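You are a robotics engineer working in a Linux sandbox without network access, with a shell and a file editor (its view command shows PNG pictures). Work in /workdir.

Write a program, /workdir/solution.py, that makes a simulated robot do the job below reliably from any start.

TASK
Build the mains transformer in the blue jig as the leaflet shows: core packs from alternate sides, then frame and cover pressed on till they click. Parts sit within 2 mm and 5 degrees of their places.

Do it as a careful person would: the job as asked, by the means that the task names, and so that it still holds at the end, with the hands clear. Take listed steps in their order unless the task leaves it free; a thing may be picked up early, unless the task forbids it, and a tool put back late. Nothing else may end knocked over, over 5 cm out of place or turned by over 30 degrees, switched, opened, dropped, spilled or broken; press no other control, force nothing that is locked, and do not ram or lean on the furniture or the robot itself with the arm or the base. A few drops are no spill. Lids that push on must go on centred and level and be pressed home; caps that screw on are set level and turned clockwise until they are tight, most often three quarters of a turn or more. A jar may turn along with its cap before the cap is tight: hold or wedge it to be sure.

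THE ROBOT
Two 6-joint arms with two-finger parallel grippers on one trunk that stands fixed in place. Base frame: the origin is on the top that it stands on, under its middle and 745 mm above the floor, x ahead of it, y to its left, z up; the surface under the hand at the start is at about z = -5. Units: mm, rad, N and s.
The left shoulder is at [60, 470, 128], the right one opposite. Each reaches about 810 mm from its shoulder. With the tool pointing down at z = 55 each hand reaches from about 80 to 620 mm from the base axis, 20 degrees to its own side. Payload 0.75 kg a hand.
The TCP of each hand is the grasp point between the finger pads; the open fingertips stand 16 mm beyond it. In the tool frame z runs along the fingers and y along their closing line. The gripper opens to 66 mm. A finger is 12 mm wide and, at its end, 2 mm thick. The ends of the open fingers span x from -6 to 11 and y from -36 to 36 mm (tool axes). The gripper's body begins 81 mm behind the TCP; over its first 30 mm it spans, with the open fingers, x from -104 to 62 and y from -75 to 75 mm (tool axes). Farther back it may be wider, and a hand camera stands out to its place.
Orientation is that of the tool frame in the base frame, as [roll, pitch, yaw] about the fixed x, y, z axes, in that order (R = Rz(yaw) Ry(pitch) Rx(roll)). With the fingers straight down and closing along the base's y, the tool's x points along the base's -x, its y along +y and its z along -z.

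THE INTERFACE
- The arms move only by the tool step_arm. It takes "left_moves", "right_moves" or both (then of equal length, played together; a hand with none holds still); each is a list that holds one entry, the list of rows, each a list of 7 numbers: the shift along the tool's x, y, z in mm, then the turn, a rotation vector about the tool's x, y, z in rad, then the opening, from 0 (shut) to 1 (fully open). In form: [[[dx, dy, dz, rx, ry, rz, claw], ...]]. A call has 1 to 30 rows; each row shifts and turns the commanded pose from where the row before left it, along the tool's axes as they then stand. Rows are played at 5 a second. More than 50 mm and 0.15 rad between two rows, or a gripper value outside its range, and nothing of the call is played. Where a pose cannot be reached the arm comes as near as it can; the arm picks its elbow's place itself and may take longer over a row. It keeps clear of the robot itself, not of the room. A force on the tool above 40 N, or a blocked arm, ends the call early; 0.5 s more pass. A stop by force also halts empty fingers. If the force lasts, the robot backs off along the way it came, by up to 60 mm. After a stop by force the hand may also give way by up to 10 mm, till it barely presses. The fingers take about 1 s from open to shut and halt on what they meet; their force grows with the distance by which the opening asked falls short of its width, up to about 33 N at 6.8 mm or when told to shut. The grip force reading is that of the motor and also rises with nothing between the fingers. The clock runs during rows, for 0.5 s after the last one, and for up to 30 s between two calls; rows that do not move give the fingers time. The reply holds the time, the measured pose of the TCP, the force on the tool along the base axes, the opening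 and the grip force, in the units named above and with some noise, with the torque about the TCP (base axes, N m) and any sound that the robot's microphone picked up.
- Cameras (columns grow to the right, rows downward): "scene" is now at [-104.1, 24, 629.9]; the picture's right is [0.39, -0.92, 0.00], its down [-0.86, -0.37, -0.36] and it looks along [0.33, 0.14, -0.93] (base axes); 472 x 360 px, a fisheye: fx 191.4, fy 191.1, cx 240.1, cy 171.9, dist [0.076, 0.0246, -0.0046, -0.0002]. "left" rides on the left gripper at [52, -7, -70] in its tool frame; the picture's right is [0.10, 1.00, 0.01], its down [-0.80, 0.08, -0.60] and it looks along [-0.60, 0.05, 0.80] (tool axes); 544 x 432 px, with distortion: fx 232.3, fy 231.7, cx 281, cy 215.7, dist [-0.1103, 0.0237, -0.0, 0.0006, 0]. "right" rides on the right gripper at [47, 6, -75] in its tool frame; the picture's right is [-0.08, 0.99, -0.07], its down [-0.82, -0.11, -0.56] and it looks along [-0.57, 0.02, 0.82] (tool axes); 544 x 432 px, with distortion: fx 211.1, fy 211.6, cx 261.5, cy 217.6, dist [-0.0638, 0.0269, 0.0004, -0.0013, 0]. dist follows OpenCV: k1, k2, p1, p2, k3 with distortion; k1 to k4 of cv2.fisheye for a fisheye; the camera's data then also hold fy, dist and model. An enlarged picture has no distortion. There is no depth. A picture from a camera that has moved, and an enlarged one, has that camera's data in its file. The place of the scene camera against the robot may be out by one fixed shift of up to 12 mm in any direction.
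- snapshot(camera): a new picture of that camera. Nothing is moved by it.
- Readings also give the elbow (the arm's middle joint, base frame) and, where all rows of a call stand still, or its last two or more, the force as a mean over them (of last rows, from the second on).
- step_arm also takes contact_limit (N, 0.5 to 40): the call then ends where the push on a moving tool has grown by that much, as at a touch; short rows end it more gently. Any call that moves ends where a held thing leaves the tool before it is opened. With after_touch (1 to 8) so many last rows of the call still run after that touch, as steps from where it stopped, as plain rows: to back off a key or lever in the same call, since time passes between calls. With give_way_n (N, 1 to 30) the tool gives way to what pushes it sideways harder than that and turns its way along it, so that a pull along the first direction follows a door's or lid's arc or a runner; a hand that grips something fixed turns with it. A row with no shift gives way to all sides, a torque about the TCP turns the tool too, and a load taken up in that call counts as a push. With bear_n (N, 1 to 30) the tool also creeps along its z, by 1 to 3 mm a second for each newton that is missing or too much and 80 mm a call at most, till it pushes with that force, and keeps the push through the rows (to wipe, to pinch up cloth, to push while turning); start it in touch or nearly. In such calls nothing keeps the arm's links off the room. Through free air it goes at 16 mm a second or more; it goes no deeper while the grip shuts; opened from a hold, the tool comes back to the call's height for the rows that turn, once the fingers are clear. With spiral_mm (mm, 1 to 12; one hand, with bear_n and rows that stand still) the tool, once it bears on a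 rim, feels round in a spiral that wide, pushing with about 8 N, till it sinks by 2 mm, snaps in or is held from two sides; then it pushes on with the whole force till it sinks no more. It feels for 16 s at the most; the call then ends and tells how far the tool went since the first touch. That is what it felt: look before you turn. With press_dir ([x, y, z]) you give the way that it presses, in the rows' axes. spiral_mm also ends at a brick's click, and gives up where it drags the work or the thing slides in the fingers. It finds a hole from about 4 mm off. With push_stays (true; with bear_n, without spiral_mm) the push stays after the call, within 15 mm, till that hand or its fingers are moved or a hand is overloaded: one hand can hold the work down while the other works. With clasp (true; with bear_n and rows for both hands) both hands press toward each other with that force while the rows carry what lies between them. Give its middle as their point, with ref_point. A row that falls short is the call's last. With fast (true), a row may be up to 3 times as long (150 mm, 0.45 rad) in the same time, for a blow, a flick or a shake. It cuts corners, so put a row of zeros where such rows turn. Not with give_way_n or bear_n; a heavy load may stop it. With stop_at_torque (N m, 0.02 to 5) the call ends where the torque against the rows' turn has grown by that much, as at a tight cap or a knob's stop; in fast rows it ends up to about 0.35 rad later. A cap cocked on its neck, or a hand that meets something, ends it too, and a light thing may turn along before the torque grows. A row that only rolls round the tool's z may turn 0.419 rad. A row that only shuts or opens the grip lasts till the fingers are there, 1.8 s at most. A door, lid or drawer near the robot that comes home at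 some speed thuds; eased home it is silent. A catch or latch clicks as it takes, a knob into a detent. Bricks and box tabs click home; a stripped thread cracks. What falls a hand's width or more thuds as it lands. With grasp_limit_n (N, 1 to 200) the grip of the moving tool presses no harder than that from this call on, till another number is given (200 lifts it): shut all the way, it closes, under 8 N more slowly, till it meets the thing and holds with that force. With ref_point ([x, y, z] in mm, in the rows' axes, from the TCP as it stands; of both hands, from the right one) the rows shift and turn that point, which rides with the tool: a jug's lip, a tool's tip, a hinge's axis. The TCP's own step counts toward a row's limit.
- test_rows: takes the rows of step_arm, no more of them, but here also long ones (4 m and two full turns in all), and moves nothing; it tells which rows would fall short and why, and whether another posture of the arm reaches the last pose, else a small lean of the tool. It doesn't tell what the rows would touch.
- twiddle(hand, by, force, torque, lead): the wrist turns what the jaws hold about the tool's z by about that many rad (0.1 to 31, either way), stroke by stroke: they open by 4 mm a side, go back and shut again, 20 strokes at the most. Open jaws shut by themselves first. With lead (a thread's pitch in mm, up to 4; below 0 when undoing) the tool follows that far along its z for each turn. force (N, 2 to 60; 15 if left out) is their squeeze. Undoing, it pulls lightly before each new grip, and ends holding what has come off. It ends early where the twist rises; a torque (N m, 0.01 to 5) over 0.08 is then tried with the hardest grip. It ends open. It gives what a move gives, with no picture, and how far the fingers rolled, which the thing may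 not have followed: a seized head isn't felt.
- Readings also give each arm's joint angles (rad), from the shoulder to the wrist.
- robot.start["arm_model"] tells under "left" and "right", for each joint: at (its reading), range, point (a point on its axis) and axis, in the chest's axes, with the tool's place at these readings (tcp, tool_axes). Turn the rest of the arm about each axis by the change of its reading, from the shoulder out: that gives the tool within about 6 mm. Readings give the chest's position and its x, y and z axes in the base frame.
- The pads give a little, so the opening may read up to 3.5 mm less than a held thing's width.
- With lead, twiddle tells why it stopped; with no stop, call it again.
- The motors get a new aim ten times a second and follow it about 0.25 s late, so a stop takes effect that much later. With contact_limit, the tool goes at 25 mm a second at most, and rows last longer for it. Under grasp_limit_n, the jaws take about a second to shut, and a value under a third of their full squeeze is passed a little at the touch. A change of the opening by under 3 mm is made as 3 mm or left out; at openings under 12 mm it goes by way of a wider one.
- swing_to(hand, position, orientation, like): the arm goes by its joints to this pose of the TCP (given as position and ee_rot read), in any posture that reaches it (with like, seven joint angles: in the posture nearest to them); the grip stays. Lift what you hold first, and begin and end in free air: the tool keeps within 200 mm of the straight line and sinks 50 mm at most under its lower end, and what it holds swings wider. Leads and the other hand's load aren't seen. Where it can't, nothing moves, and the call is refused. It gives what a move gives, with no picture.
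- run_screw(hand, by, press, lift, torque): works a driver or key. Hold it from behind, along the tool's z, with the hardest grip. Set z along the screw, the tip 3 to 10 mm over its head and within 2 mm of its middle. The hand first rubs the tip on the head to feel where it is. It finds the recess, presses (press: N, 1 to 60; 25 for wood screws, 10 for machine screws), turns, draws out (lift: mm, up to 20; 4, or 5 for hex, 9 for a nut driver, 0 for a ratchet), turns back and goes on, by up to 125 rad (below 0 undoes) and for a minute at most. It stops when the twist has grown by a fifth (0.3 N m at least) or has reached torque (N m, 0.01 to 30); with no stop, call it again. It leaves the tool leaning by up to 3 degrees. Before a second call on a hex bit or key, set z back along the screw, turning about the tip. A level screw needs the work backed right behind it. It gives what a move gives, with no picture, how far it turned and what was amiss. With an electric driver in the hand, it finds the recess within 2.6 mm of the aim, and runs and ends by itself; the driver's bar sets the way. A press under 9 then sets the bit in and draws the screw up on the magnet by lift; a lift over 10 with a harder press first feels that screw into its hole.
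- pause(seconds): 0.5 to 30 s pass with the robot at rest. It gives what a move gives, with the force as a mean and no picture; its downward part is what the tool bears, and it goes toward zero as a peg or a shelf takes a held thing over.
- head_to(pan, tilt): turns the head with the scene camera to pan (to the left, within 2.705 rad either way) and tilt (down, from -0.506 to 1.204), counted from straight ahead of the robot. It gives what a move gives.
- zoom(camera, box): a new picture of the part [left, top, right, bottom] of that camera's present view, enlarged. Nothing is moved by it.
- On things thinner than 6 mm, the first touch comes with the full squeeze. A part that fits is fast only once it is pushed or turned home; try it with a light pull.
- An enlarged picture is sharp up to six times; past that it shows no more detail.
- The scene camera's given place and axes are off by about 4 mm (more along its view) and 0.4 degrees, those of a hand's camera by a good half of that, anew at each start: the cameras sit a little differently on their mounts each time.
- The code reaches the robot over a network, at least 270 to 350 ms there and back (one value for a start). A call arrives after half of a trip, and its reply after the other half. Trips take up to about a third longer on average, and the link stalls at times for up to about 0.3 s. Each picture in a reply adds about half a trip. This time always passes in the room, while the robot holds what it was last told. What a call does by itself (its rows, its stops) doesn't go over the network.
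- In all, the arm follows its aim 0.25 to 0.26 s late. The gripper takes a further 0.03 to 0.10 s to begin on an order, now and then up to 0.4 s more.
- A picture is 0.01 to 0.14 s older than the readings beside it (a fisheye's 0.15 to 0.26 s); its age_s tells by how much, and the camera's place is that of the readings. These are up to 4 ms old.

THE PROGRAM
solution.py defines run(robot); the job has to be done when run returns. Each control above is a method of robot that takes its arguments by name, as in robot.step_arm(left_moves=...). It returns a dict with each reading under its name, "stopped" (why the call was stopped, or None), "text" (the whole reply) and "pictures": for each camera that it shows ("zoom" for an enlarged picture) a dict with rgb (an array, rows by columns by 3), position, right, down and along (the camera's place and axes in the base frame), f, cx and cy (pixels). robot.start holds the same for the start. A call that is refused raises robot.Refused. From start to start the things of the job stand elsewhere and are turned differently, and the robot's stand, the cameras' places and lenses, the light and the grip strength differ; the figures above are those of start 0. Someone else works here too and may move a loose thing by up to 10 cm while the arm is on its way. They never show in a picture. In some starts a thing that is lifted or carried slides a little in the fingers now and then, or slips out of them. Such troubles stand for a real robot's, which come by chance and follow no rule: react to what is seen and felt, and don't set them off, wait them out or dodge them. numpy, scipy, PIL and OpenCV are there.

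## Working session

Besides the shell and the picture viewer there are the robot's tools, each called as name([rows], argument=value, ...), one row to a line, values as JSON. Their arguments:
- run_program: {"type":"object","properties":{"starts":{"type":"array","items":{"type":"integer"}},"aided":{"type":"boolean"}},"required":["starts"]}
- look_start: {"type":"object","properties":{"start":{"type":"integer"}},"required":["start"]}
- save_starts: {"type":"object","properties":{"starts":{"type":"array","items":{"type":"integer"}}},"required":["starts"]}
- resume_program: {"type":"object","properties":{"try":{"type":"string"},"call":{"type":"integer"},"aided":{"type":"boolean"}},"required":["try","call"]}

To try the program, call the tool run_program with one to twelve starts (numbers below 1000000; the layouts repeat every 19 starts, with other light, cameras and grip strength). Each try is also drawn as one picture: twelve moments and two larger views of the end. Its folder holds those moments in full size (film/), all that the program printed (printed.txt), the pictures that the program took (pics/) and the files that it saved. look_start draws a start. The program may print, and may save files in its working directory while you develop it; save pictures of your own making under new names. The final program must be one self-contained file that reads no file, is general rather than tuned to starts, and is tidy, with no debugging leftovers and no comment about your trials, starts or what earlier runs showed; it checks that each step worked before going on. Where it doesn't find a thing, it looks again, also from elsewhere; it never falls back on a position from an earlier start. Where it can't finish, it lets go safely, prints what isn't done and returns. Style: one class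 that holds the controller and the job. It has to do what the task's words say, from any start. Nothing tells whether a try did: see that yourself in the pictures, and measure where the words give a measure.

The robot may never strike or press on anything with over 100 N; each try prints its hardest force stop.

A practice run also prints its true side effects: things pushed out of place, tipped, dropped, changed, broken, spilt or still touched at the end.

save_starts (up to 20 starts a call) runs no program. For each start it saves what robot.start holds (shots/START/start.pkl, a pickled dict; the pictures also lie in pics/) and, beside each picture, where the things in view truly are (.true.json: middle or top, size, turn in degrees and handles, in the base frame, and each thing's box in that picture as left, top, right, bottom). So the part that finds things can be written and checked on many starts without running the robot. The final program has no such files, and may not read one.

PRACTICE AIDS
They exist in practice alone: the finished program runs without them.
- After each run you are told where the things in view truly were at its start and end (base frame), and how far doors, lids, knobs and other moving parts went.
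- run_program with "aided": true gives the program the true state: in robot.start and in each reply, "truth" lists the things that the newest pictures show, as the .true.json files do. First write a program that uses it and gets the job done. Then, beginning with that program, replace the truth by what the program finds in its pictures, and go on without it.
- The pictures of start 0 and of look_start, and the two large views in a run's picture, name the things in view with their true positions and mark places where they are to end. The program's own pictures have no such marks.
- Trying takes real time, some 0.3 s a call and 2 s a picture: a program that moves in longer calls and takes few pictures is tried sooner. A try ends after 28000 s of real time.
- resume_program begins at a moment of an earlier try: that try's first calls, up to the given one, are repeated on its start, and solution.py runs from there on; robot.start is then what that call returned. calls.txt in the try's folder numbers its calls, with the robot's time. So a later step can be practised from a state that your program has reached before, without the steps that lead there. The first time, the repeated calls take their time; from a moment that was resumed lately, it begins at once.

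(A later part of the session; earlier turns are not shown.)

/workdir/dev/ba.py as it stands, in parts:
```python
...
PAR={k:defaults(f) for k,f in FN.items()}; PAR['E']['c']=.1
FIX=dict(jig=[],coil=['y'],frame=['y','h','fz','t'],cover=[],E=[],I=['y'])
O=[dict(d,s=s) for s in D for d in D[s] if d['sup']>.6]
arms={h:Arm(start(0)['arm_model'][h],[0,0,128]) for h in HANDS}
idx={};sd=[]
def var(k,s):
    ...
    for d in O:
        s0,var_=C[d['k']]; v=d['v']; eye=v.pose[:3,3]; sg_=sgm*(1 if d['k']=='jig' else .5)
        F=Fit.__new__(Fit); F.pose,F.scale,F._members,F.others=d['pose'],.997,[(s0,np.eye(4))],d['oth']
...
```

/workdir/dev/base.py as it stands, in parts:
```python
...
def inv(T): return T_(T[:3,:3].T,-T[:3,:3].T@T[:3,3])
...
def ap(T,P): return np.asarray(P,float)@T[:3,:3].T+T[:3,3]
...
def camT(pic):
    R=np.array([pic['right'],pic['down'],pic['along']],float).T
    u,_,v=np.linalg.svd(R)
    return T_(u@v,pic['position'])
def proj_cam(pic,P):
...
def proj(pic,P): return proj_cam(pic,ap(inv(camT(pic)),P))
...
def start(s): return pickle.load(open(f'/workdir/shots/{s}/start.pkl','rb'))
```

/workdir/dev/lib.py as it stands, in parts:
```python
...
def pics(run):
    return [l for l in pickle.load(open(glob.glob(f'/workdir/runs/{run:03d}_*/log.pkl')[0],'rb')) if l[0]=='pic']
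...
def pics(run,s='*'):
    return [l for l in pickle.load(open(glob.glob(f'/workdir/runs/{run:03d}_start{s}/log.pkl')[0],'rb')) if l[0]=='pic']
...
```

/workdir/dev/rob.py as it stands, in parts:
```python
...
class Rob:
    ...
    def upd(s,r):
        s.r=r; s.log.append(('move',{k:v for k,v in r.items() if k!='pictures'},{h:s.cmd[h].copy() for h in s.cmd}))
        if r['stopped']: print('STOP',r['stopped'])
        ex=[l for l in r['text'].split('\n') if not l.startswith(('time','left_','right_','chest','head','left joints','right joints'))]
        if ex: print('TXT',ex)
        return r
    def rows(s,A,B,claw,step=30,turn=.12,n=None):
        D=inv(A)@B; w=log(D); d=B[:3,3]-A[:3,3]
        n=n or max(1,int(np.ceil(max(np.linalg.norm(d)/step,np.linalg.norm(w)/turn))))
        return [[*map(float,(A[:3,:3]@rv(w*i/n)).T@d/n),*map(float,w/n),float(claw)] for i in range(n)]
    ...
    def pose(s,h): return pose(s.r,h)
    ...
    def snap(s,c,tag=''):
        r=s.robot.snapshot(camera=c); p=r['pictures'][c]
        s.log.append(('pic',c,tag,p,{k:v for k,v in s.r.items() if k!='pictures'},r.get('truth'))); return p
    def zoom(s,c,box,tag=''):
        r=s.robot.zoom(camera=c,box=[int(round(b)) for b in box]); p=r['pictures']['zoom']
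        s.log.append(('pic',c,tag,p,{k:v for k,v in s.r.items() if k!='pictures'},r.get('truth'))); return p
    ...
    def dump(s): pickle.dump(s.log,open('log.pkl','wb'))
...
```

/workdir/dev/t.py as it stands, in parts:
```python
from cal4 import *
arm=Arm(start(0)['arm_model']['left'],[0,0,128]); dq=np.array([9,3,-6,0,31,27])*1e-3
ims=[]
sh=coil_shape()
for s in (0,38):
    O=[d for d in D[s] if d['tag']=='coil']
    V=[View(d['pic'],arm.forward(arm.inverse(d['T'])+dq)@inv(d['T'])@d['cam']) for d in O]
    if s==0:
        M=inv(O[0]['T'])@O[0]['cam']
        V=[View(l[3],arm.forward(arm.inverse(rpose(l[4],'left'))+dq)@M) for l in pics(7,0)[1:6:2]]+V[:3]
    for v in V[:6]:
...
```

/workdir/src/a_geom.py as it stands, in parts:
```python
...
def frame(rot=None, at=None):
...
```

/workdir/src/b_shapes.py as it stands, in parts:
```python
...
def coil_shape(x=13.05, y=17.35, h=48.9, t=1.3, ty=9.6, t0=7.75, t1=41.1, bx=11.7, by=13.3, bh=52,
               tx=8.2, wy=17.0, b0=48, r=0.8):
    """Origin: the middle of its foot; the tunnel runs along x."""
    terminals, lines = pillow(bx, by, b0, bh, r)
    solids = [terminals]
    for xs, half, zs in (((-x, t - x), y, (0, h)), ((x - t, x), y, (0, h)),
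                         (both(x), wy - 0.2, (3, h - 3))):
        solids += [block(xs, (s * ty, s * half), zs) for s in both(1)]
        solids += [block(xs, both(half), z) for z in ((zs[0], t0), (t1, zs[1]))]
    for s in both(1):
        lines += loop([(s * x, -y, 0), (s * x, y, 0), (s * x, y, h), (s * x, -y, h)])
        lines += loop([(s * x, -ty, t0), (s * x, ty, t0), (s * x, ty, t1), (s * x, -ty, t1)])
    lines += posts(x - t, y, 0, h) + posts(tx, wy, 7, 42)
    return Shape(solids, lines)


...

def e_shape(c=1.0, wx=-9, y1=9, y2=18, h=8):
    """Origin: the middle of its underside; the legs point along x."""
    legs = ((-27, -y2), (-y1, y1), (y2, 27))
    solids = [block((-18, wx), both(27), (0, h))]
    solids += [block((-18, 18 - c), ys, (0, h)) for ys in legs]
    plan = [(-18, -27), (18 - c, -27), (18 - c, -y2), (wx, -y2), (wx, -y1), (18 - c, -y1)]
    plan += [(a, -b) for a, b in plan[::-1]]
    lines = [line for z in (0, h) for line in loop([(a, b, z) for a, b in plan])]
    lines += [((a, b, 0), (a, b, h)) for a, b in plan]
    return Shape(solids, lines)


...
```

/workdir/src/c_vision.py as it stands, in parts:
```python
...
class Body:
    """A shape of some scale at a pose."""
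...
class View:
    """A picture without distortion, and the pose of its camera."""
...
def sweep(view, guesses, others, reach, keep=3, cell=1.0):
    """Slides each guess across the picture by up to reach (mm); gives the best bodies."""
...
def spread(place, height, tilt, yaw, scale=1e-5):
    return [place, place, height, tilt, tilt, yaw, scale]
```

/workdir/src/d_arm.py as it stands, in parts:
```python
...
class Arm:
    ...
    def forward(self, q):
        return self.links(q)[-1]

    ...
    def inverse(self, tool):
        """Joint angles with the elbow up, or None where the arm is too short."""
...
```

View /workdir/pics/m.png

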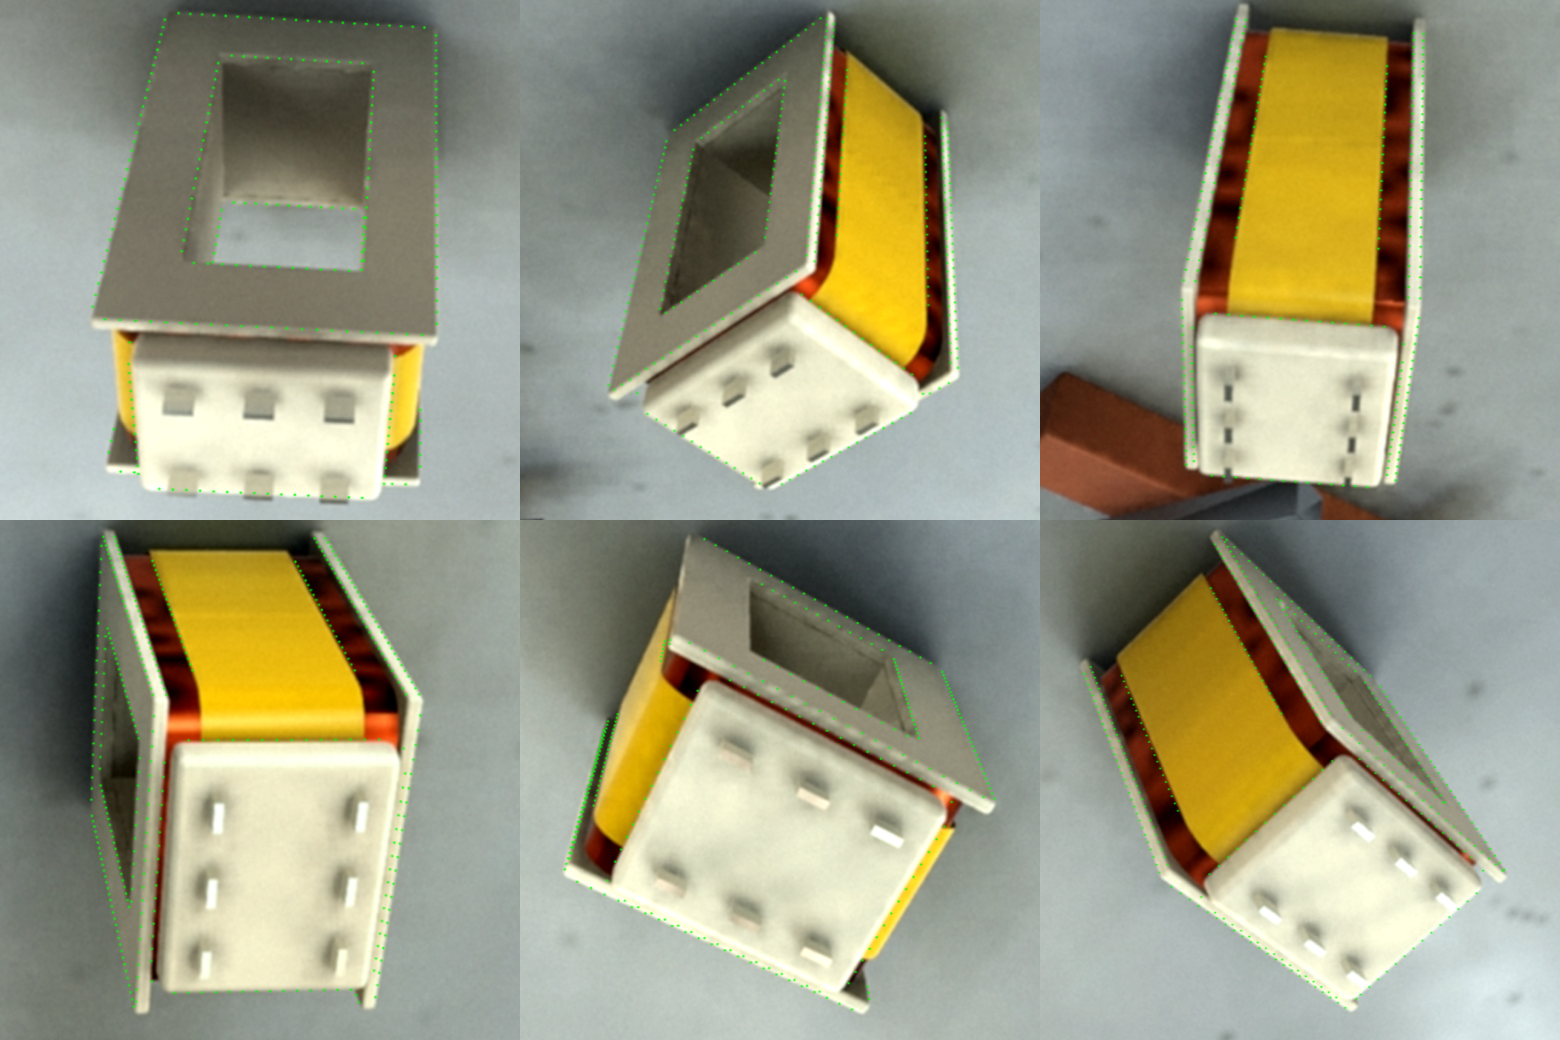

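```bash
cd /workdir/dev && python - <<'EOF'
s=open('ba.py').read()
s=s.replace("idx={};sd=[]","""dq=np.array([9,3,-6,0,31,27])*1e-3
O=[d for d in O if d['tag']!='coil']; CO=[dict(d,s=s) for s in (0,38) for d in D[s] if d['tag']=='coil']
CO+=[dict(CO[0],pic=l[3],T=rpose(l[4],'left'),cam=rpose(l[4],'left')@inv(CO[0]['T'])@CO[0]['cam']) for l in pics(7,0)[1:8:2]]
for d in CO:
    X=arms['left'].forward(arms['left'].inverse(d['T'])+dq)@inv(d['T']); v=View(d['pic'],X@d['cam']); cs=coil_shape()
    c=sweep(v,[Body(cs,frame(at=v.pose[:3,2]*z)@P0['coil'],.997) for z in (-4,-2,0,2,4)],(),8,3,.5)
    d['pose']=inv(X)@max([Fit([v],[b],spread(5,5,.004,.02),reach=1) for b in c],key=lambda f:f.support).pose
O+=CO
idx={};sd=[]""").replace("sg_=sgm*(1 if d['k']=='jig' else .5)","sg_=sgm if d['k']=='jig' else min(sgm*.7,.25)").replace("coil=['y']","coil=['y','r']")
open('ba.py','w').write(s)
EOF
python ba.py | grep -v '^  '; python ba.py x | grep -v '^  ' | sed 's/.*sup/sup/'
```

```text
jig L=94.89(0.08), W=44.82(0.04), H=29.44(0.09), T=7.88(0.10), l=74.94(0.06), w=22.86(0.02), px=13.75(0.01), py=18.05(0.02), pd=8.31(0.04), r=2.14(0.08), bx=85.08(0.08), by=35.09(0.04), bz=19.59(0.07), br=4.20(0.02) sup 0.86 res [0.19 0.23 0.17 0.82 0.86 0.65] at [ 0.25 -7.91  5.97 -0.04]
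coil x=13.12(0.02), h=49.78(0.13), t=1.53(0.03), ty=9.57(0.04), t0=7.30(0.14), t1=41.72(0.15), bx=11.68(0.03), by=13.12(0.04), bh=53.33(0.14), tx=8.13(0.03), wy=16.68(0.04), b0=49.12(0.16) sup 0.82 res [0.23 0.22 0.21 0.49 1.18 0.49] at [-1.9   1.17  0.35  0.01]
frame x=24.96(0.02), ix=23.50(0.09), wx=13.99(0.02), wy=18.30(0.02), f=-1.15(0.14), fx=26.28(0.04) sup 0.78 res [0.45 0.25 0.4  1.54 2.36 0.62] at [-1.61 -1.52 -0.78  0.01]
cover x=14.69(0.04), y=16.69(0.04), h=15.27(0.12), r=1.34(0.15) sup 0.94 res [0.31 0.16 0.17 0.08 0.11 0.1 ] at [-3.37  0.4   0.37  0.01]
E c=0.16(0.04), wx=-9.02(0.04), y1=8.97(0.02), y2=18.07(0.02), h=7.80(0.05) sup 0.77 res [0.16 0.14 0.17 0.38 0.35 0.29] at [-0.15 -0.1   0.09 -0.  ]
I x=4.42(0.01), h=8.02(0.08) sup 0.83 res [0.18 0.19 0.1  0.22 0.32 0.73] at [-1.17  0.03 -0.05 -0.  ]
left j0=9(2) j1=12(3) j2=-14(3) j3=-0(2) j4=31(2) j5=27(2) s1=8(3) s2=-8(3) s3=4(3) s4=2(3) s1b=3(3)
right j0=-15(2) j1=-19(3) j2=9(3) j3=29(2) j4=17(2) j5=9(2) s1=-1(3) s2=-2(3) s3=-11(2) s4=2(3) s1b=8(2)
sup 0.86 res [0.19 0.25 0.23 0.76 0.84 0.7 ] at [ 0.47 -6.89  6.16 -0.04]
sup 0.82 res [0.27 0.31 0.25 0.82 1.6  0.53] at [-2.5   1.96  0.86  0.01]
sup 0.78 res [0.4  0.21 0.47 0.72 1.38 0.35] at [-1.41 -0.82 -1.13  0.01]
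sup 0.94 res [0.36 0.26 0.24 0.12 0.14 0.27] at [-4.45  0.98  0.66  0.01]
sup 0.77 res [0.24 0.25 0.3  0.68 0.54 0.36] at [-0.27  0.49 -0.38 -0.  ]
sup 0.83 res [0.2  0.28 0.1  0.23 0.33 0.78] at [-1.55  1.    0.37 -0.  ]
left j0=10(2) j1=-2(2) j2=-2(2) j3=-0(2) j4=31(2) j5=27(2)
right j0=-15(2) j1=-10(2) j2=7(2) j3=29(2) j4=17(2) j5=9(2)
```

```bash
cd /workdir && sed -i 's/def jig_shape(.*/def jig_shape(L=94.9, W=44.85, H=29.7, T=8, l=75, w=22.9, px=13.75, py=18.05, pd=8.3, r=2, bx=85, by=35, bz=19.7, br=4.2):/; s/def coil_shape(.*/def coil_shape(x=13.1, y=17.35, h=49.85, t=1.5, ty=9.6, t0=7.35, t1=41.8, bx=11.7, by=13.15, bh=53.35,/; s/tx=8.2, wy=17.0, b0=48, r=0.8/tx=8.15, wy=16.7, b0=49.15, r=0.8/; s/def cover_shape(.*/def cover_shape(x=14.65, y=16.65, h=15.1, r=1.25):/; s/def e_shape(c=1.0/def e_shape(c=0.1/; s/def frame_shape(.*/def frame_shape(x=25.0, y=27, h=35.3, t=1.5, ix=23.5, wx=14, wy=18.3, f=0.0, fx=26.3, fz=4):/' src/b_shapes.py && cd dev && python -c "
from lib import *
for s in range(0,39,2):
    r=start(s); print(s,*[np.round(r[h+'_position']).astype(int) for h in HANDS],*[np.delete(r[h+'_joint angles'],2).round(1) for h in HANDS],r['head pan, tilt'][0])
"; grep -h -o 'leaflet middle[^;]*' ../runs/*/*.txt | head; ls ../runs/015_start0
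```

```text
0 [302 428 318] [286   4 210] [ 0.2 -0.3  1.6 -0.   1.9  0.2] [1.1 0.8 0.5 0.  2.  1.1] 0.405
2 [406 437 238] [ 395 -471  231] [ 0.1 -0.   1.6 -0.   1.6  0.1] [-0.  -0.1  1.6 -0.   1.6 -0. ] 0.098
4 [385 414 297] [288   4 213] [ 0.2 -0.1  1.4 -0.   1.8  0.2] [1.1 0.8 0.4 0.  2.  1.1] 0.07
6 [361 210 218] [276 -77 217] [0.7 0.1 1.4 0.  1.6 0.7] [1.1 0.3 1.2 0.  1.7 1.1] -0.047
8 [342  82 208] [ 370 -190  209] [0.9 0.5 1.  0.  1.7 0.9] [0.7 0.2 1.4 0.  1.6 0.7] -0.546
10 [371 280 258] [346 -56 207] [0.5 0.  1.4 0.  1.7 0.5] [1.  0.6 0.8 0.  1.8 1. ] 0.237
12 [295 348 323] [286  10 215] [ 0.5 -0.3  1.5  0.   1.9  0.5] [1.1 0.9 0.2 0.  2.1 1.1] -0.23
14 [364 205 216] [338 -96 247] [0.7 0.2 1.4 0.  1.6 0.7] [0.9 0.4 0.9 0.  1.8 0.9] 0.08
16 [319 271 270] [350 -21 204] [ 0.7 -0.1  1.5  0.   1.7  0.7] [1.  0.9 0.3 0.  2.  1. ] -0.881
18 [337 248 268] [349 -43 213] [0.7 0.  1.4 0.  1.7 0.7] [1.  0.7 0.6 0.  1.9 1. ] -0.335
20 [287  -2 216] [ 395 -468  210] [1.1 0.8 0.4 0.  2.  1.1] [ 0.  -0.1  1.7 -0.   1.5  0. ] 0.382
22 [287  18 209] [ 346 -233  212] [1.1 0.6 0.7 0.  1.8 1.1] [ 0.7  0.1  1.6 -0.   1.6  0.7] -0.271
24 [296 454 258] [ 394 -469  202] [ 0.1 -0.4  1.9 -0.   1.7  0.1] [ 0.  -0.1  1.7 -0.   1.5 -0. ] -0.356
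26 [327 438 258] [ 394 -469  202] [ 0.1 -0.3  1.8 -0.   1.7  0.1] [ 0.  -0.1  1.7 -0.   1.5 -0. ] -0.733
28 [287  -7 216] [ 277 -421  281] [1.1 0.8 0.3 0.  2.  1.1] [ 0.2 -0.4  1.8 -0.   1.8  0.2] 0.37
30 [287 305 310] [ 394 -470  201] [ 0.6 -0.2  1.5  0.   1.8  0.6] [ 0.  -0.1  1.7  0.   1.5 -0. ] -0.279
32 [284 211 316] [346 -53 206] [0.9 0.  1.3 0.  1.9 0.9] [1.  0.6 0.8 0.  1.8 1. ] -0.668
34 [287  -5 211] [ 325 -487  312] [1.1 0.8 0.4 0.  2.  1.1] [-0.1 -0.3  1.6 -0.   1.9 -0.1] -0.243
36 [340 245 264] [349 -46 212] [0.7 0.  1.4 0.  1.7 0.7] [1.  0.6 0.7 0.  1.9 1. ] -0.815
38 [370 398 272] [ 394 -470  202] [ 0.2 -0.1  1.6 -0.   1.7  0.2] [ 0.  -0.1  1.7 -0.   1.5 -0. ] 0.133
calls.txt
film
film.png
log.pkl
pics
printed.txt
solution.py
```

```bash
cd /workdir && cat > solution.py <<'EOF'
import sys; sys.path.insert(0,'/workdir/dev')
from rob import *
import lib
def run(robot):
    b=Rob(robot)
    arms={h:lib.Arm(robot.start['arm_model'][h],[0,0,128]) for h in('left','right')}
    def goq(h,q1):
        a=arms[h]; q0=a.inverse(b.cmd[h]); rows=[]; q1=np.array(q1)
        n=int(np.abs(q1-q0).sum()/.08)+2
        for k in range(1,n+1):
            P=a.forward(q0+(q1-q0)*k/n); rows+=b.rows(b.cmd[h],P,1,n=1); b.cmd[h]=P
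        for i in range(0,len(rows),30): b.upd(robot.step_arm(**{h+'_moves':[rows[i:i+30]]}))
    try:
        for h in arms:
            q=arms[h].inverse(b.cmd[h])
            goq(h,[q[0],-.3,1.6,0,1.84,q[5]]); goq(h,[0,-.3,1.6,0,1.84,0])
            pic=robot.start['pictures'][h]; C=inv(pose(robot.start,h))@camT(pic)
            u=proj_cam(pic,ap(inv(C),[0,0,5])); r=pic['f']*.5
            b.zoom(h,[u[0]-r*1.25,u[1]-r,u[0]+r*1.25,u[1]+r],'finger')
        for pan,pts in ((-2.3,[(-170,-140),(-170,-420)]),(-.8,[(110,-420),(110,-140),(390,-420)]),(0,[(390,-140),(390,140)]),(.8,[(110,420),(110,140),(390,420)]),(2.3,[(-170,140),(-170,420)])):
            b.upd(robot.head_to(pan=pan,tilt=1.15)); p=b.snap('scene','over')
            for x,y in pts:
                u=proj(p,[[x+a,y+c,10] for a in(-175,0,175) for c in(-175,0,175)])
                b.zoom('scene',[*np.maximum(u.min(0),0),*np.minimum(u.max(0),[472,360])],'tile')
    finally: b.dump()
EOF
```

```text
(no output)
```

run_program(starts=[1,2,3,4,5,6,7,8,9,10], aided=true)

```text
start 1: the program ran to its end; ended at 29 s after 28 calls; force stops 0; side effects: none; picture: runs/016_start1/film.png
truly, at the start (base frame, mm): mains coil middle [265.0, 99.0, 29.0], turned 98.0 degrees; e-shaped core pack middle [96.0, 307.0, 18.0], turned -179.0 degrees; straight core pack middle [64.0, -188.0, 17.0], turned 55.0 degrees; e-shaped core pack middle [20.0, 302.0, 18.0], turned 3.0 degrees; straight core pack middle [138.0, -239.0, 17.0], turned 55.0 degrees; e-shaped core pack middle [92.0, 222.0, 18.0], turned -141.0 degrees; straight core pack middle [88.0, -146.0, 17.0], turned -80.0 degrees; e-shaped core pack middle [11.0, 215.0, 18.0], turned -50.0 degrees; straight core pack middle [162.0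, -199.0, 17.0], turned -51.0 degrees; clamp frame middle [176.0, 298.0, 19.0], turned 99.0 degrees; terminal cover middle [231.0, -1.0, 8.0], turned -41.0 degrees; short pack rest middle [118.0, -189.0, 6.0], turned -35.0 degrees; long pack rest middle [55.0, 261.0, 7.0], turned -179.0 degrees
truly, at the end (base frame, mm): mains coil middle [265.0, 99.0, 29.0], turned 98.0 degrees; e-shaped core pack middle [96.0, 307.0, 18.0], turned -179.0 degrees; straight core pack middle [64.0, -188.0, 17.0], turned 55.0 degrees; e-shaped core pack middle [20.0, 302.0, 18.0], turned 3.0 degrees; e-shaped core pack middle [92.0, 222.0, 18.0], turned -141.0 degrees; e-shaped core pack middle [11.0, 215.0, 18.0], turned -50.0 degrees; clamp frame middle [176.0, 298.0, 19.0], turned 99.0 degrees; terminal cover middle [231.0, -1.0, 8.0], turned -41.0 degrees

start 2: the program ran to its end; ended at 27 s after 28 calls; force stops 0; side effects: none; picture: runs/016_start2/film.png
truly, at the start (base frame, mm): mains coil middle [21.0, 337.0, 27.0], turned -144.0 degrees; e-shaped core pack middle [-17.0, -263.0, 16.0], turned 58.0 degrees; straight core pack middle [344.0, 81.0, 16.0], turned 144.0 degrees; e-shaped core pack middle [5.0, -174.0, 16.0], turned 64.0 degrees; straight core pack middle [405.0, 151.0, 16.0], turned 55.0 degrees; e-shaped core pack middle [-113.0, -211.0, 16.0], turned 64.0 degrees; straight core pack middle [305.0, 117.0, 16.0], turned -93.0 degrees; e-shaped core pack middle [-84.0, -139.0, 16.0], turned -32.0 degrees; straight core pack middle [348.0, 188.0, 16.0], turned 144.0 degrees; clamp frame middle [122.0, 307.0, 17.0], turned 51.0 degrees; terminal cover middle [303.0, 21.0, 7.0], turned 55.0 degrees; short pack rest middle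 [346.0, 134.0, 6.0], turned 54.0 degrees
truly, at the end (base frame, mm): mains coil middle [21.0, 337.0, 27.0], turned -144.0 degrees; e-shaped core pack middle [-17.0, -263.0, 16.0], turned 58.0 degrees; straight core pack middle [344.0, 81.0, 16.0], turned 144.0 degrees; e-shaped core pack middle [5.0, -174.0, 16.0], turned 64.0 degrees; straight core pack middle [405.0, 151.0, 16.0], turned 55.0 degrees; e-shaped core pack middle [-113.0, -211.0, 16.0], turned 64.0 degrees; straight core pack middle [305.0, 117.0, 16.0], turned -93.0 degrees; e-shaped core pack middle [-84.0, -139.0, 16.0], turned -32.0 degrees; straight core pack middle [348.0, 188.0, 16.0], turned 144.0 degrees; clamp frame middle [122.0, 307.0, 17.0], turned 51.0 degrees; terminal cover middle [303.0, 21.0, 7.0], turned 55.0 degrees

start 3: the program ran to its end; ended at 40 s after 28 calls; force stops 0; side effects: none; picture: runs/016_start3/film.png
truly, at the start (base frame, mm): mains coil middle [218.0, 234.0, 22.0], turned 140.0 degrees; e-shaped core pack middle [504.0, 217.0, 11.0], turned 141.0 degrees; straight core pack middle [38.0, -212.0, 10.0], turned 41.0 degrees; e-shaped core pack middle [438.0, 271.0, 11.0], turned 141.0 degrees; straight core pack middle [93.0, -284.0, 10.0], turned -149.0 degrees; e-shaped core pack middle [453.0, 161.0, 11.0], turned 79.0 degrees; straight core pack middle [81.0, -175.0, 10.0], turned 41.0 degrees; e-shaped core pack middle [382.0, 202.0, 11.0], turned 52.0 degrees; straight core pack middle [137.0, -239.0, 10.0], turned 41.0 degrees; clamp frame middle [321.0, 301.0, 12.0], turned -83.0 degrees; terminal cover middle [493.0, 319.0, 1.0], turned 55.0 degrees; long pack rest middle [444.0, 208.0, 0.0], turned 141.0 degrees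; short pack rest middle [88.0, -226.0, 0.0], turned -49.0 degrees
truly, at the end (base frame, mm): mains coil middle [218.0, 234.0, 22.0], turned 140.0 degrees; e-shaped core pack middle [504.0, 217.0, 11.0], turned 141.0 degrees; straight core pack middle [38.0, -212.0, 10.0], turned 41.0 degrees; e-shaped core pack middle [438.0, 271.0, 11.0], turned 141.0 degrees; e-shaped core pack middle [453.0, 161.0, 11.0], turned 79.0 degrees; e-shaped core pack middle [382.0, 202.0, 11.0], turned 52.0 degrees; clamp frame middle [321.0, 301.0, 12.0], turned -83.0 degrees; terminal cover middle [493.0, 319.0, 1.0], turned 55.0 degrees; long pack rest middle [444.0, 208.0, 0.0], turned 141.0 degrees

start 4: the program ran to its end; ended at 42 s after 29 calls; force stops 0; side effects: none; picture: runs/016_start4/film.png
truly, at the start (base frame, mm): mains coil middle [260.0, 96.0, 24.0], turned -100.0 degrees; e-shaped core pack middle [2.0, -293.0, 15.0], turned 13.0 degrees; straight core pack middle [77.0, 84.0, 15.0], turned 145.0 degrees; e-shaped core pack middle [-48.0, -223.0, 15.0], turned -110.0 degrees; straight core pack middle [126.0, 154.0, 15.0], turned 145.0 degrees; e-shaped core pack middle [-53.0, -335.0, 15.0], turned 124.0 degrees; straight core pack middle [30.0, 117.0, 15.0], turned 145.0 degrees; e-shaped core pack middle [-97.0, -266.0, 15.0], turned 93.0 degrees; straight core pack middle [79.0, 187.0, 15.0], turned 145.0 degrees; clamp frame middle [269.0, 228.0, 15.0], turned 12.0 degrees; terminal cover middle [186.0, -88.0, 5.0], turned 80.0 degrees; short pack rest middle [78.0, 136.0, 5.0], turned 55.0 degrees
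truly, at the end (base frame, mm): mains coil middle [260.0, 96.0, 24.0], turned -100.0 degrees; e-shaped core pack middle [2.0, -293.0, 15.0], turned 13.0 degrees; straight core pack middle [77.0, 84.0, 15.0], turned 145.0 degrees; e-shaped core pack middle [-48.0, -223.0, 15.0], turned -110.0 degrees; straight core pack middle [126.0, 154.0, 15.0], turned 145.0 degrees; e-shaped core pack middle [-53.0, -335.0, 15.0], turned 124.0 degrees; straight core pack middle [30.0, 117.0, 15.0], turned 145.0 degrees; e-shaped core pack middle [-97.0, -266.0, 15.0], turned 93.0 degrees; straight core pack middle [79.0, 187.0, 15.0], turned 145.0 degrees; clamp frame middle [269.0, 228.0, 15.0], turned 12.0 degrees; terminal cover middle [186.0, -88.0, 5.0], turned 80.0 degrees

start 5: the program ran to its end; ended at 40 s after 29 calls; force stops 0; side effects: none; picture: runs/016_start5/film.png
truly, at the start (base frame, mm): mains coil middle [448.0, 331.0, 19.0], turned 3.0 degrees; e-shaped core pack middle [72.0, -297.0, 9.0], turned -71.0 degrees; straight core pack middle [248.0, 176.0, 9.0], turned 175.0 degrees; e-shaped core pack middle [151.0, -282.0, 9.0], turned 109.0 degrees; straight core pack middle [246.0, 254.0, 9.0], turned -105.0 degrees; e-shaped core pack middle [43.0, -235.0, 9.0], turned 22.0 degrees; straight core pack middle [192.0, 181.0, 9.0], turned 82.0 degrees; e-shaped core pack middle [126.0, -202.0, 9.0], turned 22.0 degrees; straight core pack middle [199.0, 265.0, 9.0], turned 175.0 degrees; clamp frame middle [221.0, -79.0, 9.0], turned -140.0 degrees; terminal cover middle [116.0, 130.0, -1.0], turned -104.0 degrees; short pack rest middle [223.0, 220.0, -2.0], turned 85.0 degrees; long pack rest middle [100.0, -262.0,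 -2.0], turned 22.0 degrees
truly, at the end (base frame, mm): mains coil middle [448.0, 331.0, 19.0], turned 3.0 degrees; e-shaped core pack middle [72.0, -297.0, 9.0], turned -71.0 degrees; straight core pack middle [248.0, 176.0, 9.0], turned 175.0 degrees; straight core pack middle [246.0, 254.0, 9.0], turned -105.0 degrees; e-shaped core pack middle [43.0, -235.0, 9.0], turned 22.0 degrees; straight core pack middle [192.0, 181.0, 9.0], turned 82.0 degrees; straight core pack middle [199.0, 265.0, 9.0], turned 175.0 degrees; clamp frame middle [221.0, -79.0, 9.0], turned -140.0 degrees; terminal cover middle [116.0, 130.0, -1.0], turned -104.0 degrees; short pack rest middle [223.0, 220.0, -2.0], turned 85.0 degrees; long pack rest middle [100.0, -262.0, -2.0], turned 22.0 degrees

start 6: the program ran to its end; ended at 39 s after 28 calls; force stops 0; side effects: none; picture: runs/016_start6/film.png
truly, at the start (base frame, mm): mains coil middle [128.0, 197.0, 29.0], turned -57.0 degrees; e-shaped core pack middle [354.0, 418.0, 16.0], turned -136.0 degrees; straight core pack middle [109.0, 21.0, 17.0], turned -20.0 degrees; e-shaped core pack middle [290.0, 365.0, 16.0], turned 57.0 degrees; straight core pack middle [80.0, -59.0, 17.0], turned -20.0 degrees; e-shaped core pack middle [417.0, 353.0, 16.0], turned -136.0 degrees; straight core pack middle [163.0, 2.0, 17.0], turned -20.0 degrees; e-shaped core pack middle [355.0, 293.0, 16.0], turned -136.0 degrees; straight core pack middle [133.0, -78.0, 17.0], turned -20.0 degrees; clamp frame middle [-48.0, 150.0, 18.0], turned 2.0 degrees; terminal cover middle [289.0, -110.0, 7.0], turned -115.0 degrees; leaflet middle [442.0, 133.0, 136.0], turned -126.0 degrees; long pack rest middle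 [356.0, 357.0, 6.0], turned -136.0 degrees; short pack rest middle [121.0, -28.0, 6.0], turned -110.0 degrees
truly, at the end (base frame, mm): mains coil middle [128.0, 197.0, 29.0], turned -57.0 degrees; e-shaped core pack middle [354.0, 418.0, 16.0], turned -136.0 degrees; straight core pack middle [109.0, 21.0, 17.0], turned -20.0 degrees; e-shaped core pack middle [290.0, 365.0, 16.0], turned 57.0 degrees; e-shaped core pack middle [417.0, 353.0, 16.0], turned -136.0 degrees; straight core pack middle [163.0, 2.0, 17.0], turned -20.0 degrees; e-shaped core pack middle [355.0, 293.0, 16.0], turned -136.0 degrees; straight core pack middle [133.0, -78.0, 17.0], turned -20.0 degrees; clamp frame middle [-48.0, 150.0, 18.0], turned 2.0 degrees; terminal cover middle [289.0, -110.0, 7.0], turned -115.0 degrees; long pack rest middle [356.0, 357.0, 6.0], turned -136.0 degrees; leaflet middle [442.0, 133.0, 136.0], turned -126.0 degrees

start 7: the program ran to its end; ended at 41 s after 29 calls; force stops 0; side effects: none; picture: runs/016_start7/film.png
truly, at the start (base frame, mm): mains coil middle [121.0, 87.0, 18.0], turned 62.0 degrees; e-shaped core pack middle [-48.0, -262.0, 8.0], turned 72.0 degrees; straight core pack middle [286.0, 81.0, 8.0], turned -145.0 degrees; e-shaped core pack middle [-31.0, -180.0, 8.0], turned -7.0 degrees; straight core pack middle [360.0, 128.0, 8.0], turned 66.0 degrees; e-shaped core pack middle [-147.0, -231.0, 8.0], turned -8.0 degrees; straight core pack middle [257.0, 116.0, 8.0], turned 124.0 degrees; e-shaped core pack middle [-107.0, -153.0, 8.0], turned 72.0 degrees; straight core pack middle [329.0, 164.0, 8.0], turned 124.0 degrees; clamp frame middle [73.0, 144.0, 8.0], turned -169.0 degrees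; terminal cover middle [216.0, 252.0, -2.0], turned -64.0 degrees; short pack rest middle [309.0, 116.0, -2.0], turned 34.0 degrees
truly, at the end (base frame, mm): mains coil middle [121.0, 87.0, 18.0], turned 62.0 degrees; e-shaped core pack middle [-48.0, -262.0, 8.0], turned 72.0 degrees; straight core pack middle [286.0, 81.0, 8.0], turned -145.0 degrees; e-shaped core pack middle [-31.0, -180.0, 8.0], turned -7.0 degrees; straight core pack middle [360.0, 128.0, 8.0], turned 66.0 degrees; e-shaped core pack middle [-147.0, -231.0, 8.0], turned -8.0 degrees; straight core pack middle [257.0, 116.0, 8.0], turned 124.0 degrees; e-shaped core pack middle [-107.0, -153.0, 8.0], turned 72.0 degrees; straight core pack middle [329.0, 164.0, 8.0], turned 124.0 degrees; clamp frame middle [73.0, 144.0, 8.0], turned -169.0 degrees; terminal cover middle [216.0, 252.0, -2.0], turned -64.0 degrees

start 8: the program ran to its end; ended at 38 s after 28 calls; force stops 0; side effects: none; picture: runs/016_start8/film.png
truly, at the start (base frame, mm): mains coil middle [242.0, 180.0, 20.0], turned 170.0 degrees; e-shaped core pack middle [-198.0, -282.0, 10.0], turned 167.0 degrees; straight core pack middle [252.0, -94.0, 10.0], turned 154.0 degrees; e-shaped core pack middle [-123.0, -226.0, 10.0], turned 28.0 degrees; straight core pack middle [303.0, -22.0, 10.0], turned -41.0 degrees; e-shaped core pack middle [-241.0, -187.0, 10.0], turned 28.0 degrees; straight core pack middle [202.0, -69.0, 10.0], turned 154.0 degrees; e-shaped core pack middle [-178.0, -130.0, 10.0], turned 123.0 degrees; straight core pack middle [238.0, 7.0, 10.0], turned 154.0 degrees; clamp frame middle [59.0, -284.0, 10.0], turned 61.0 degrees; terminal cover middle [138.0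, -131.0, 0.0], turned 141.0 degrees; short pack rest middle [245.0, -44.0, -1.0], turned 64.0 degrees
truly, at the end (base frame, mm): mains coil middle [242.0, 180.0, 20.0], turned 170.0 degrees; e-shaped core pack middle [-198.0, -282.0, 10.0], turned 167.0 degrees; straight core pack middle [252.0, -94.0, 10.0], turned 154.0 degrees; e-shaped core pack middle [-123.0, -226.0, 10.0], turned 28.0 degrees; straight core pack middle [303.0, -22.0, 10.0], turned -41.0 degrees; e-shaped core pack middle [-241.0, -187.0, 10.0], turned 28.0 degrees; straight core pack middle [202.0, -69.0, 10.0], turned 154.0 degrees; e-shaped core pack middle [-178.0, -130.0, 10.0], turned 123.0 degrees; straight core pack middle [238.0, 7.0, 10.0], turned 154.0 degrees; clamp frame middle [59.0, -284.0, 10.0], turned 61.0 degrees

start 9: the program ran to its end; ended at 28 s after 28 calls; force stops 0; side effects: none; picture: runs/016_start9/film.png
truly, at the start (base frame, mm): mains coil middle [217.0, -64.0, 29.0], turned 39.0 degrees; e-shaped core pack middle [7.0, 141.0, 17.0], turned 45.0 degrees; straight core pack middle [84.0, -248.0, 17.0], turned -64.0 degrees; e-shaped core pack middle [70.0, 205.0, 17.0], turned 45.0 degrees; straight core pack middle [8.0, -285.0, 17.0], turned -64.0 degrees; e-shaped core pack middle [-71.0, 209.0, 17.0], turned -43.0 degrees; straight core pack middle [108.0, -298.0, 17.0], turned -64.0 degrees; e-shaped core pack middle [14.0, 268.0, 17.0], turned -71.0 degrees; straight core pack middle [43.0, -343.0, 17.0], turned -64.0 degrees; clamp frame middle [285.0, -134.0, 18.0], turned 4.0 degrees; terminal cover middle [128.0, 149.0, 7.0], turned -37.0 degrees
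truly, at the end (base frame, mm): mains coil middle [217.0, -64.0, 29.0], turned 39.0 degrees; e-shaped core pack middle [7.0, 141.0, 17.0], turned 45.0 degrees; e-shaped core pack middle [70.0, 205.0, 17.0], turned 45.0 degrees; straight core pack middle [8.0, -285.0, 17.0], turned -64.0 degrees; e-shaped core pack middle [-71.0, 209.0, 17.0], turned -43.0 degrees; e-shaped core pack middle [14.0, 268.0, 17.0], turned -71.0 degrees; straight core pack middle [43.0, -343.0, 17.0], turned -64.0 degrees; clamp frame middle [285.0, -134.0, 18.0], turned 4.0 degrees; terminal cover middle [128.0, 149.0, 7.0], turned -37.0 degrees; short pack rest middle [58.0, -291.0, 6.0], turned -154.0 degrees

start 10: the program ran to its end; ended at 38 s after 28 calls; force stops 0; side effects: none; picture: runs/016_start10/film.png
truly, at the start (base frame, mm): mains coil middle [177.0, 154.0, 21.0], turned 106.0 degrees; e-shaped core pack middle [-87.0, -244.0, 9.0], turned 46.0 degrees; straight core pack middle [247.0, -12.0, 9.0], turned 139.0 degrees; e-shaped core pack middle [-29.0, -184.0, 9.0], turned 46.0 degrees; straight core pack middle [315.0, 55.0, 9.0], turned -120.0 degrees; e-shaped core pack middle [-143.0, -187.0, 9.0], turned 82.0 degrees; straight core pack middle [211.0, 18.0, 9.0], turned 65.0 degrees; e-shaped core pack middle [-108.0, -110.0, 9.0], turned -85.0 degrees; straight core pack middle [260.0, 93.0, 9.0], turned 139.0 degrees; clamp frame middle [364.0, -50.0, 10.0], turned 118.0 degrees; terminal cover middle [258.0, 195.0, -1.0], turned 140.0 degrees; short pack rest middle [253.0, 40.0, -2.0], turned 49.0 degrees
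truly, at the end (base frame, mm): mains coil middle [177.0, 154.0, 21.0], turned 106.0 degrees; e-shaped core pack middle [-87.0, -244.0, 9.0], turned 46.0 degrees; straight core pack middle [247.0, -12.0, 9.0], turned 139.0 degrees; e-shaped core pack middle [-29.0, -184.0, 9.0], turned 46.0 degrees; straight core pack middle [315.0, 55.0, 9.0], turned -120.0 degrees; e-shaped core pack middle [-143.0, -187.0, 9.0], turned 82.0 degrees; straight core pack middle [211.0, 18.0, 9.0], turned 65.0 degrees; e-shaped core pack middle [-108.0, -110.0, 9.0], turned -85.0 degrees; straight core pack middle [260.0, 93.0, 9.0], turned 139.0 degrees; clamp frame middle [364.0, -50.0, 10.0], turned 118.0 degrees; terminal cover middle [258.0, 195.0, -1.0], turned 140.0 degrees
```

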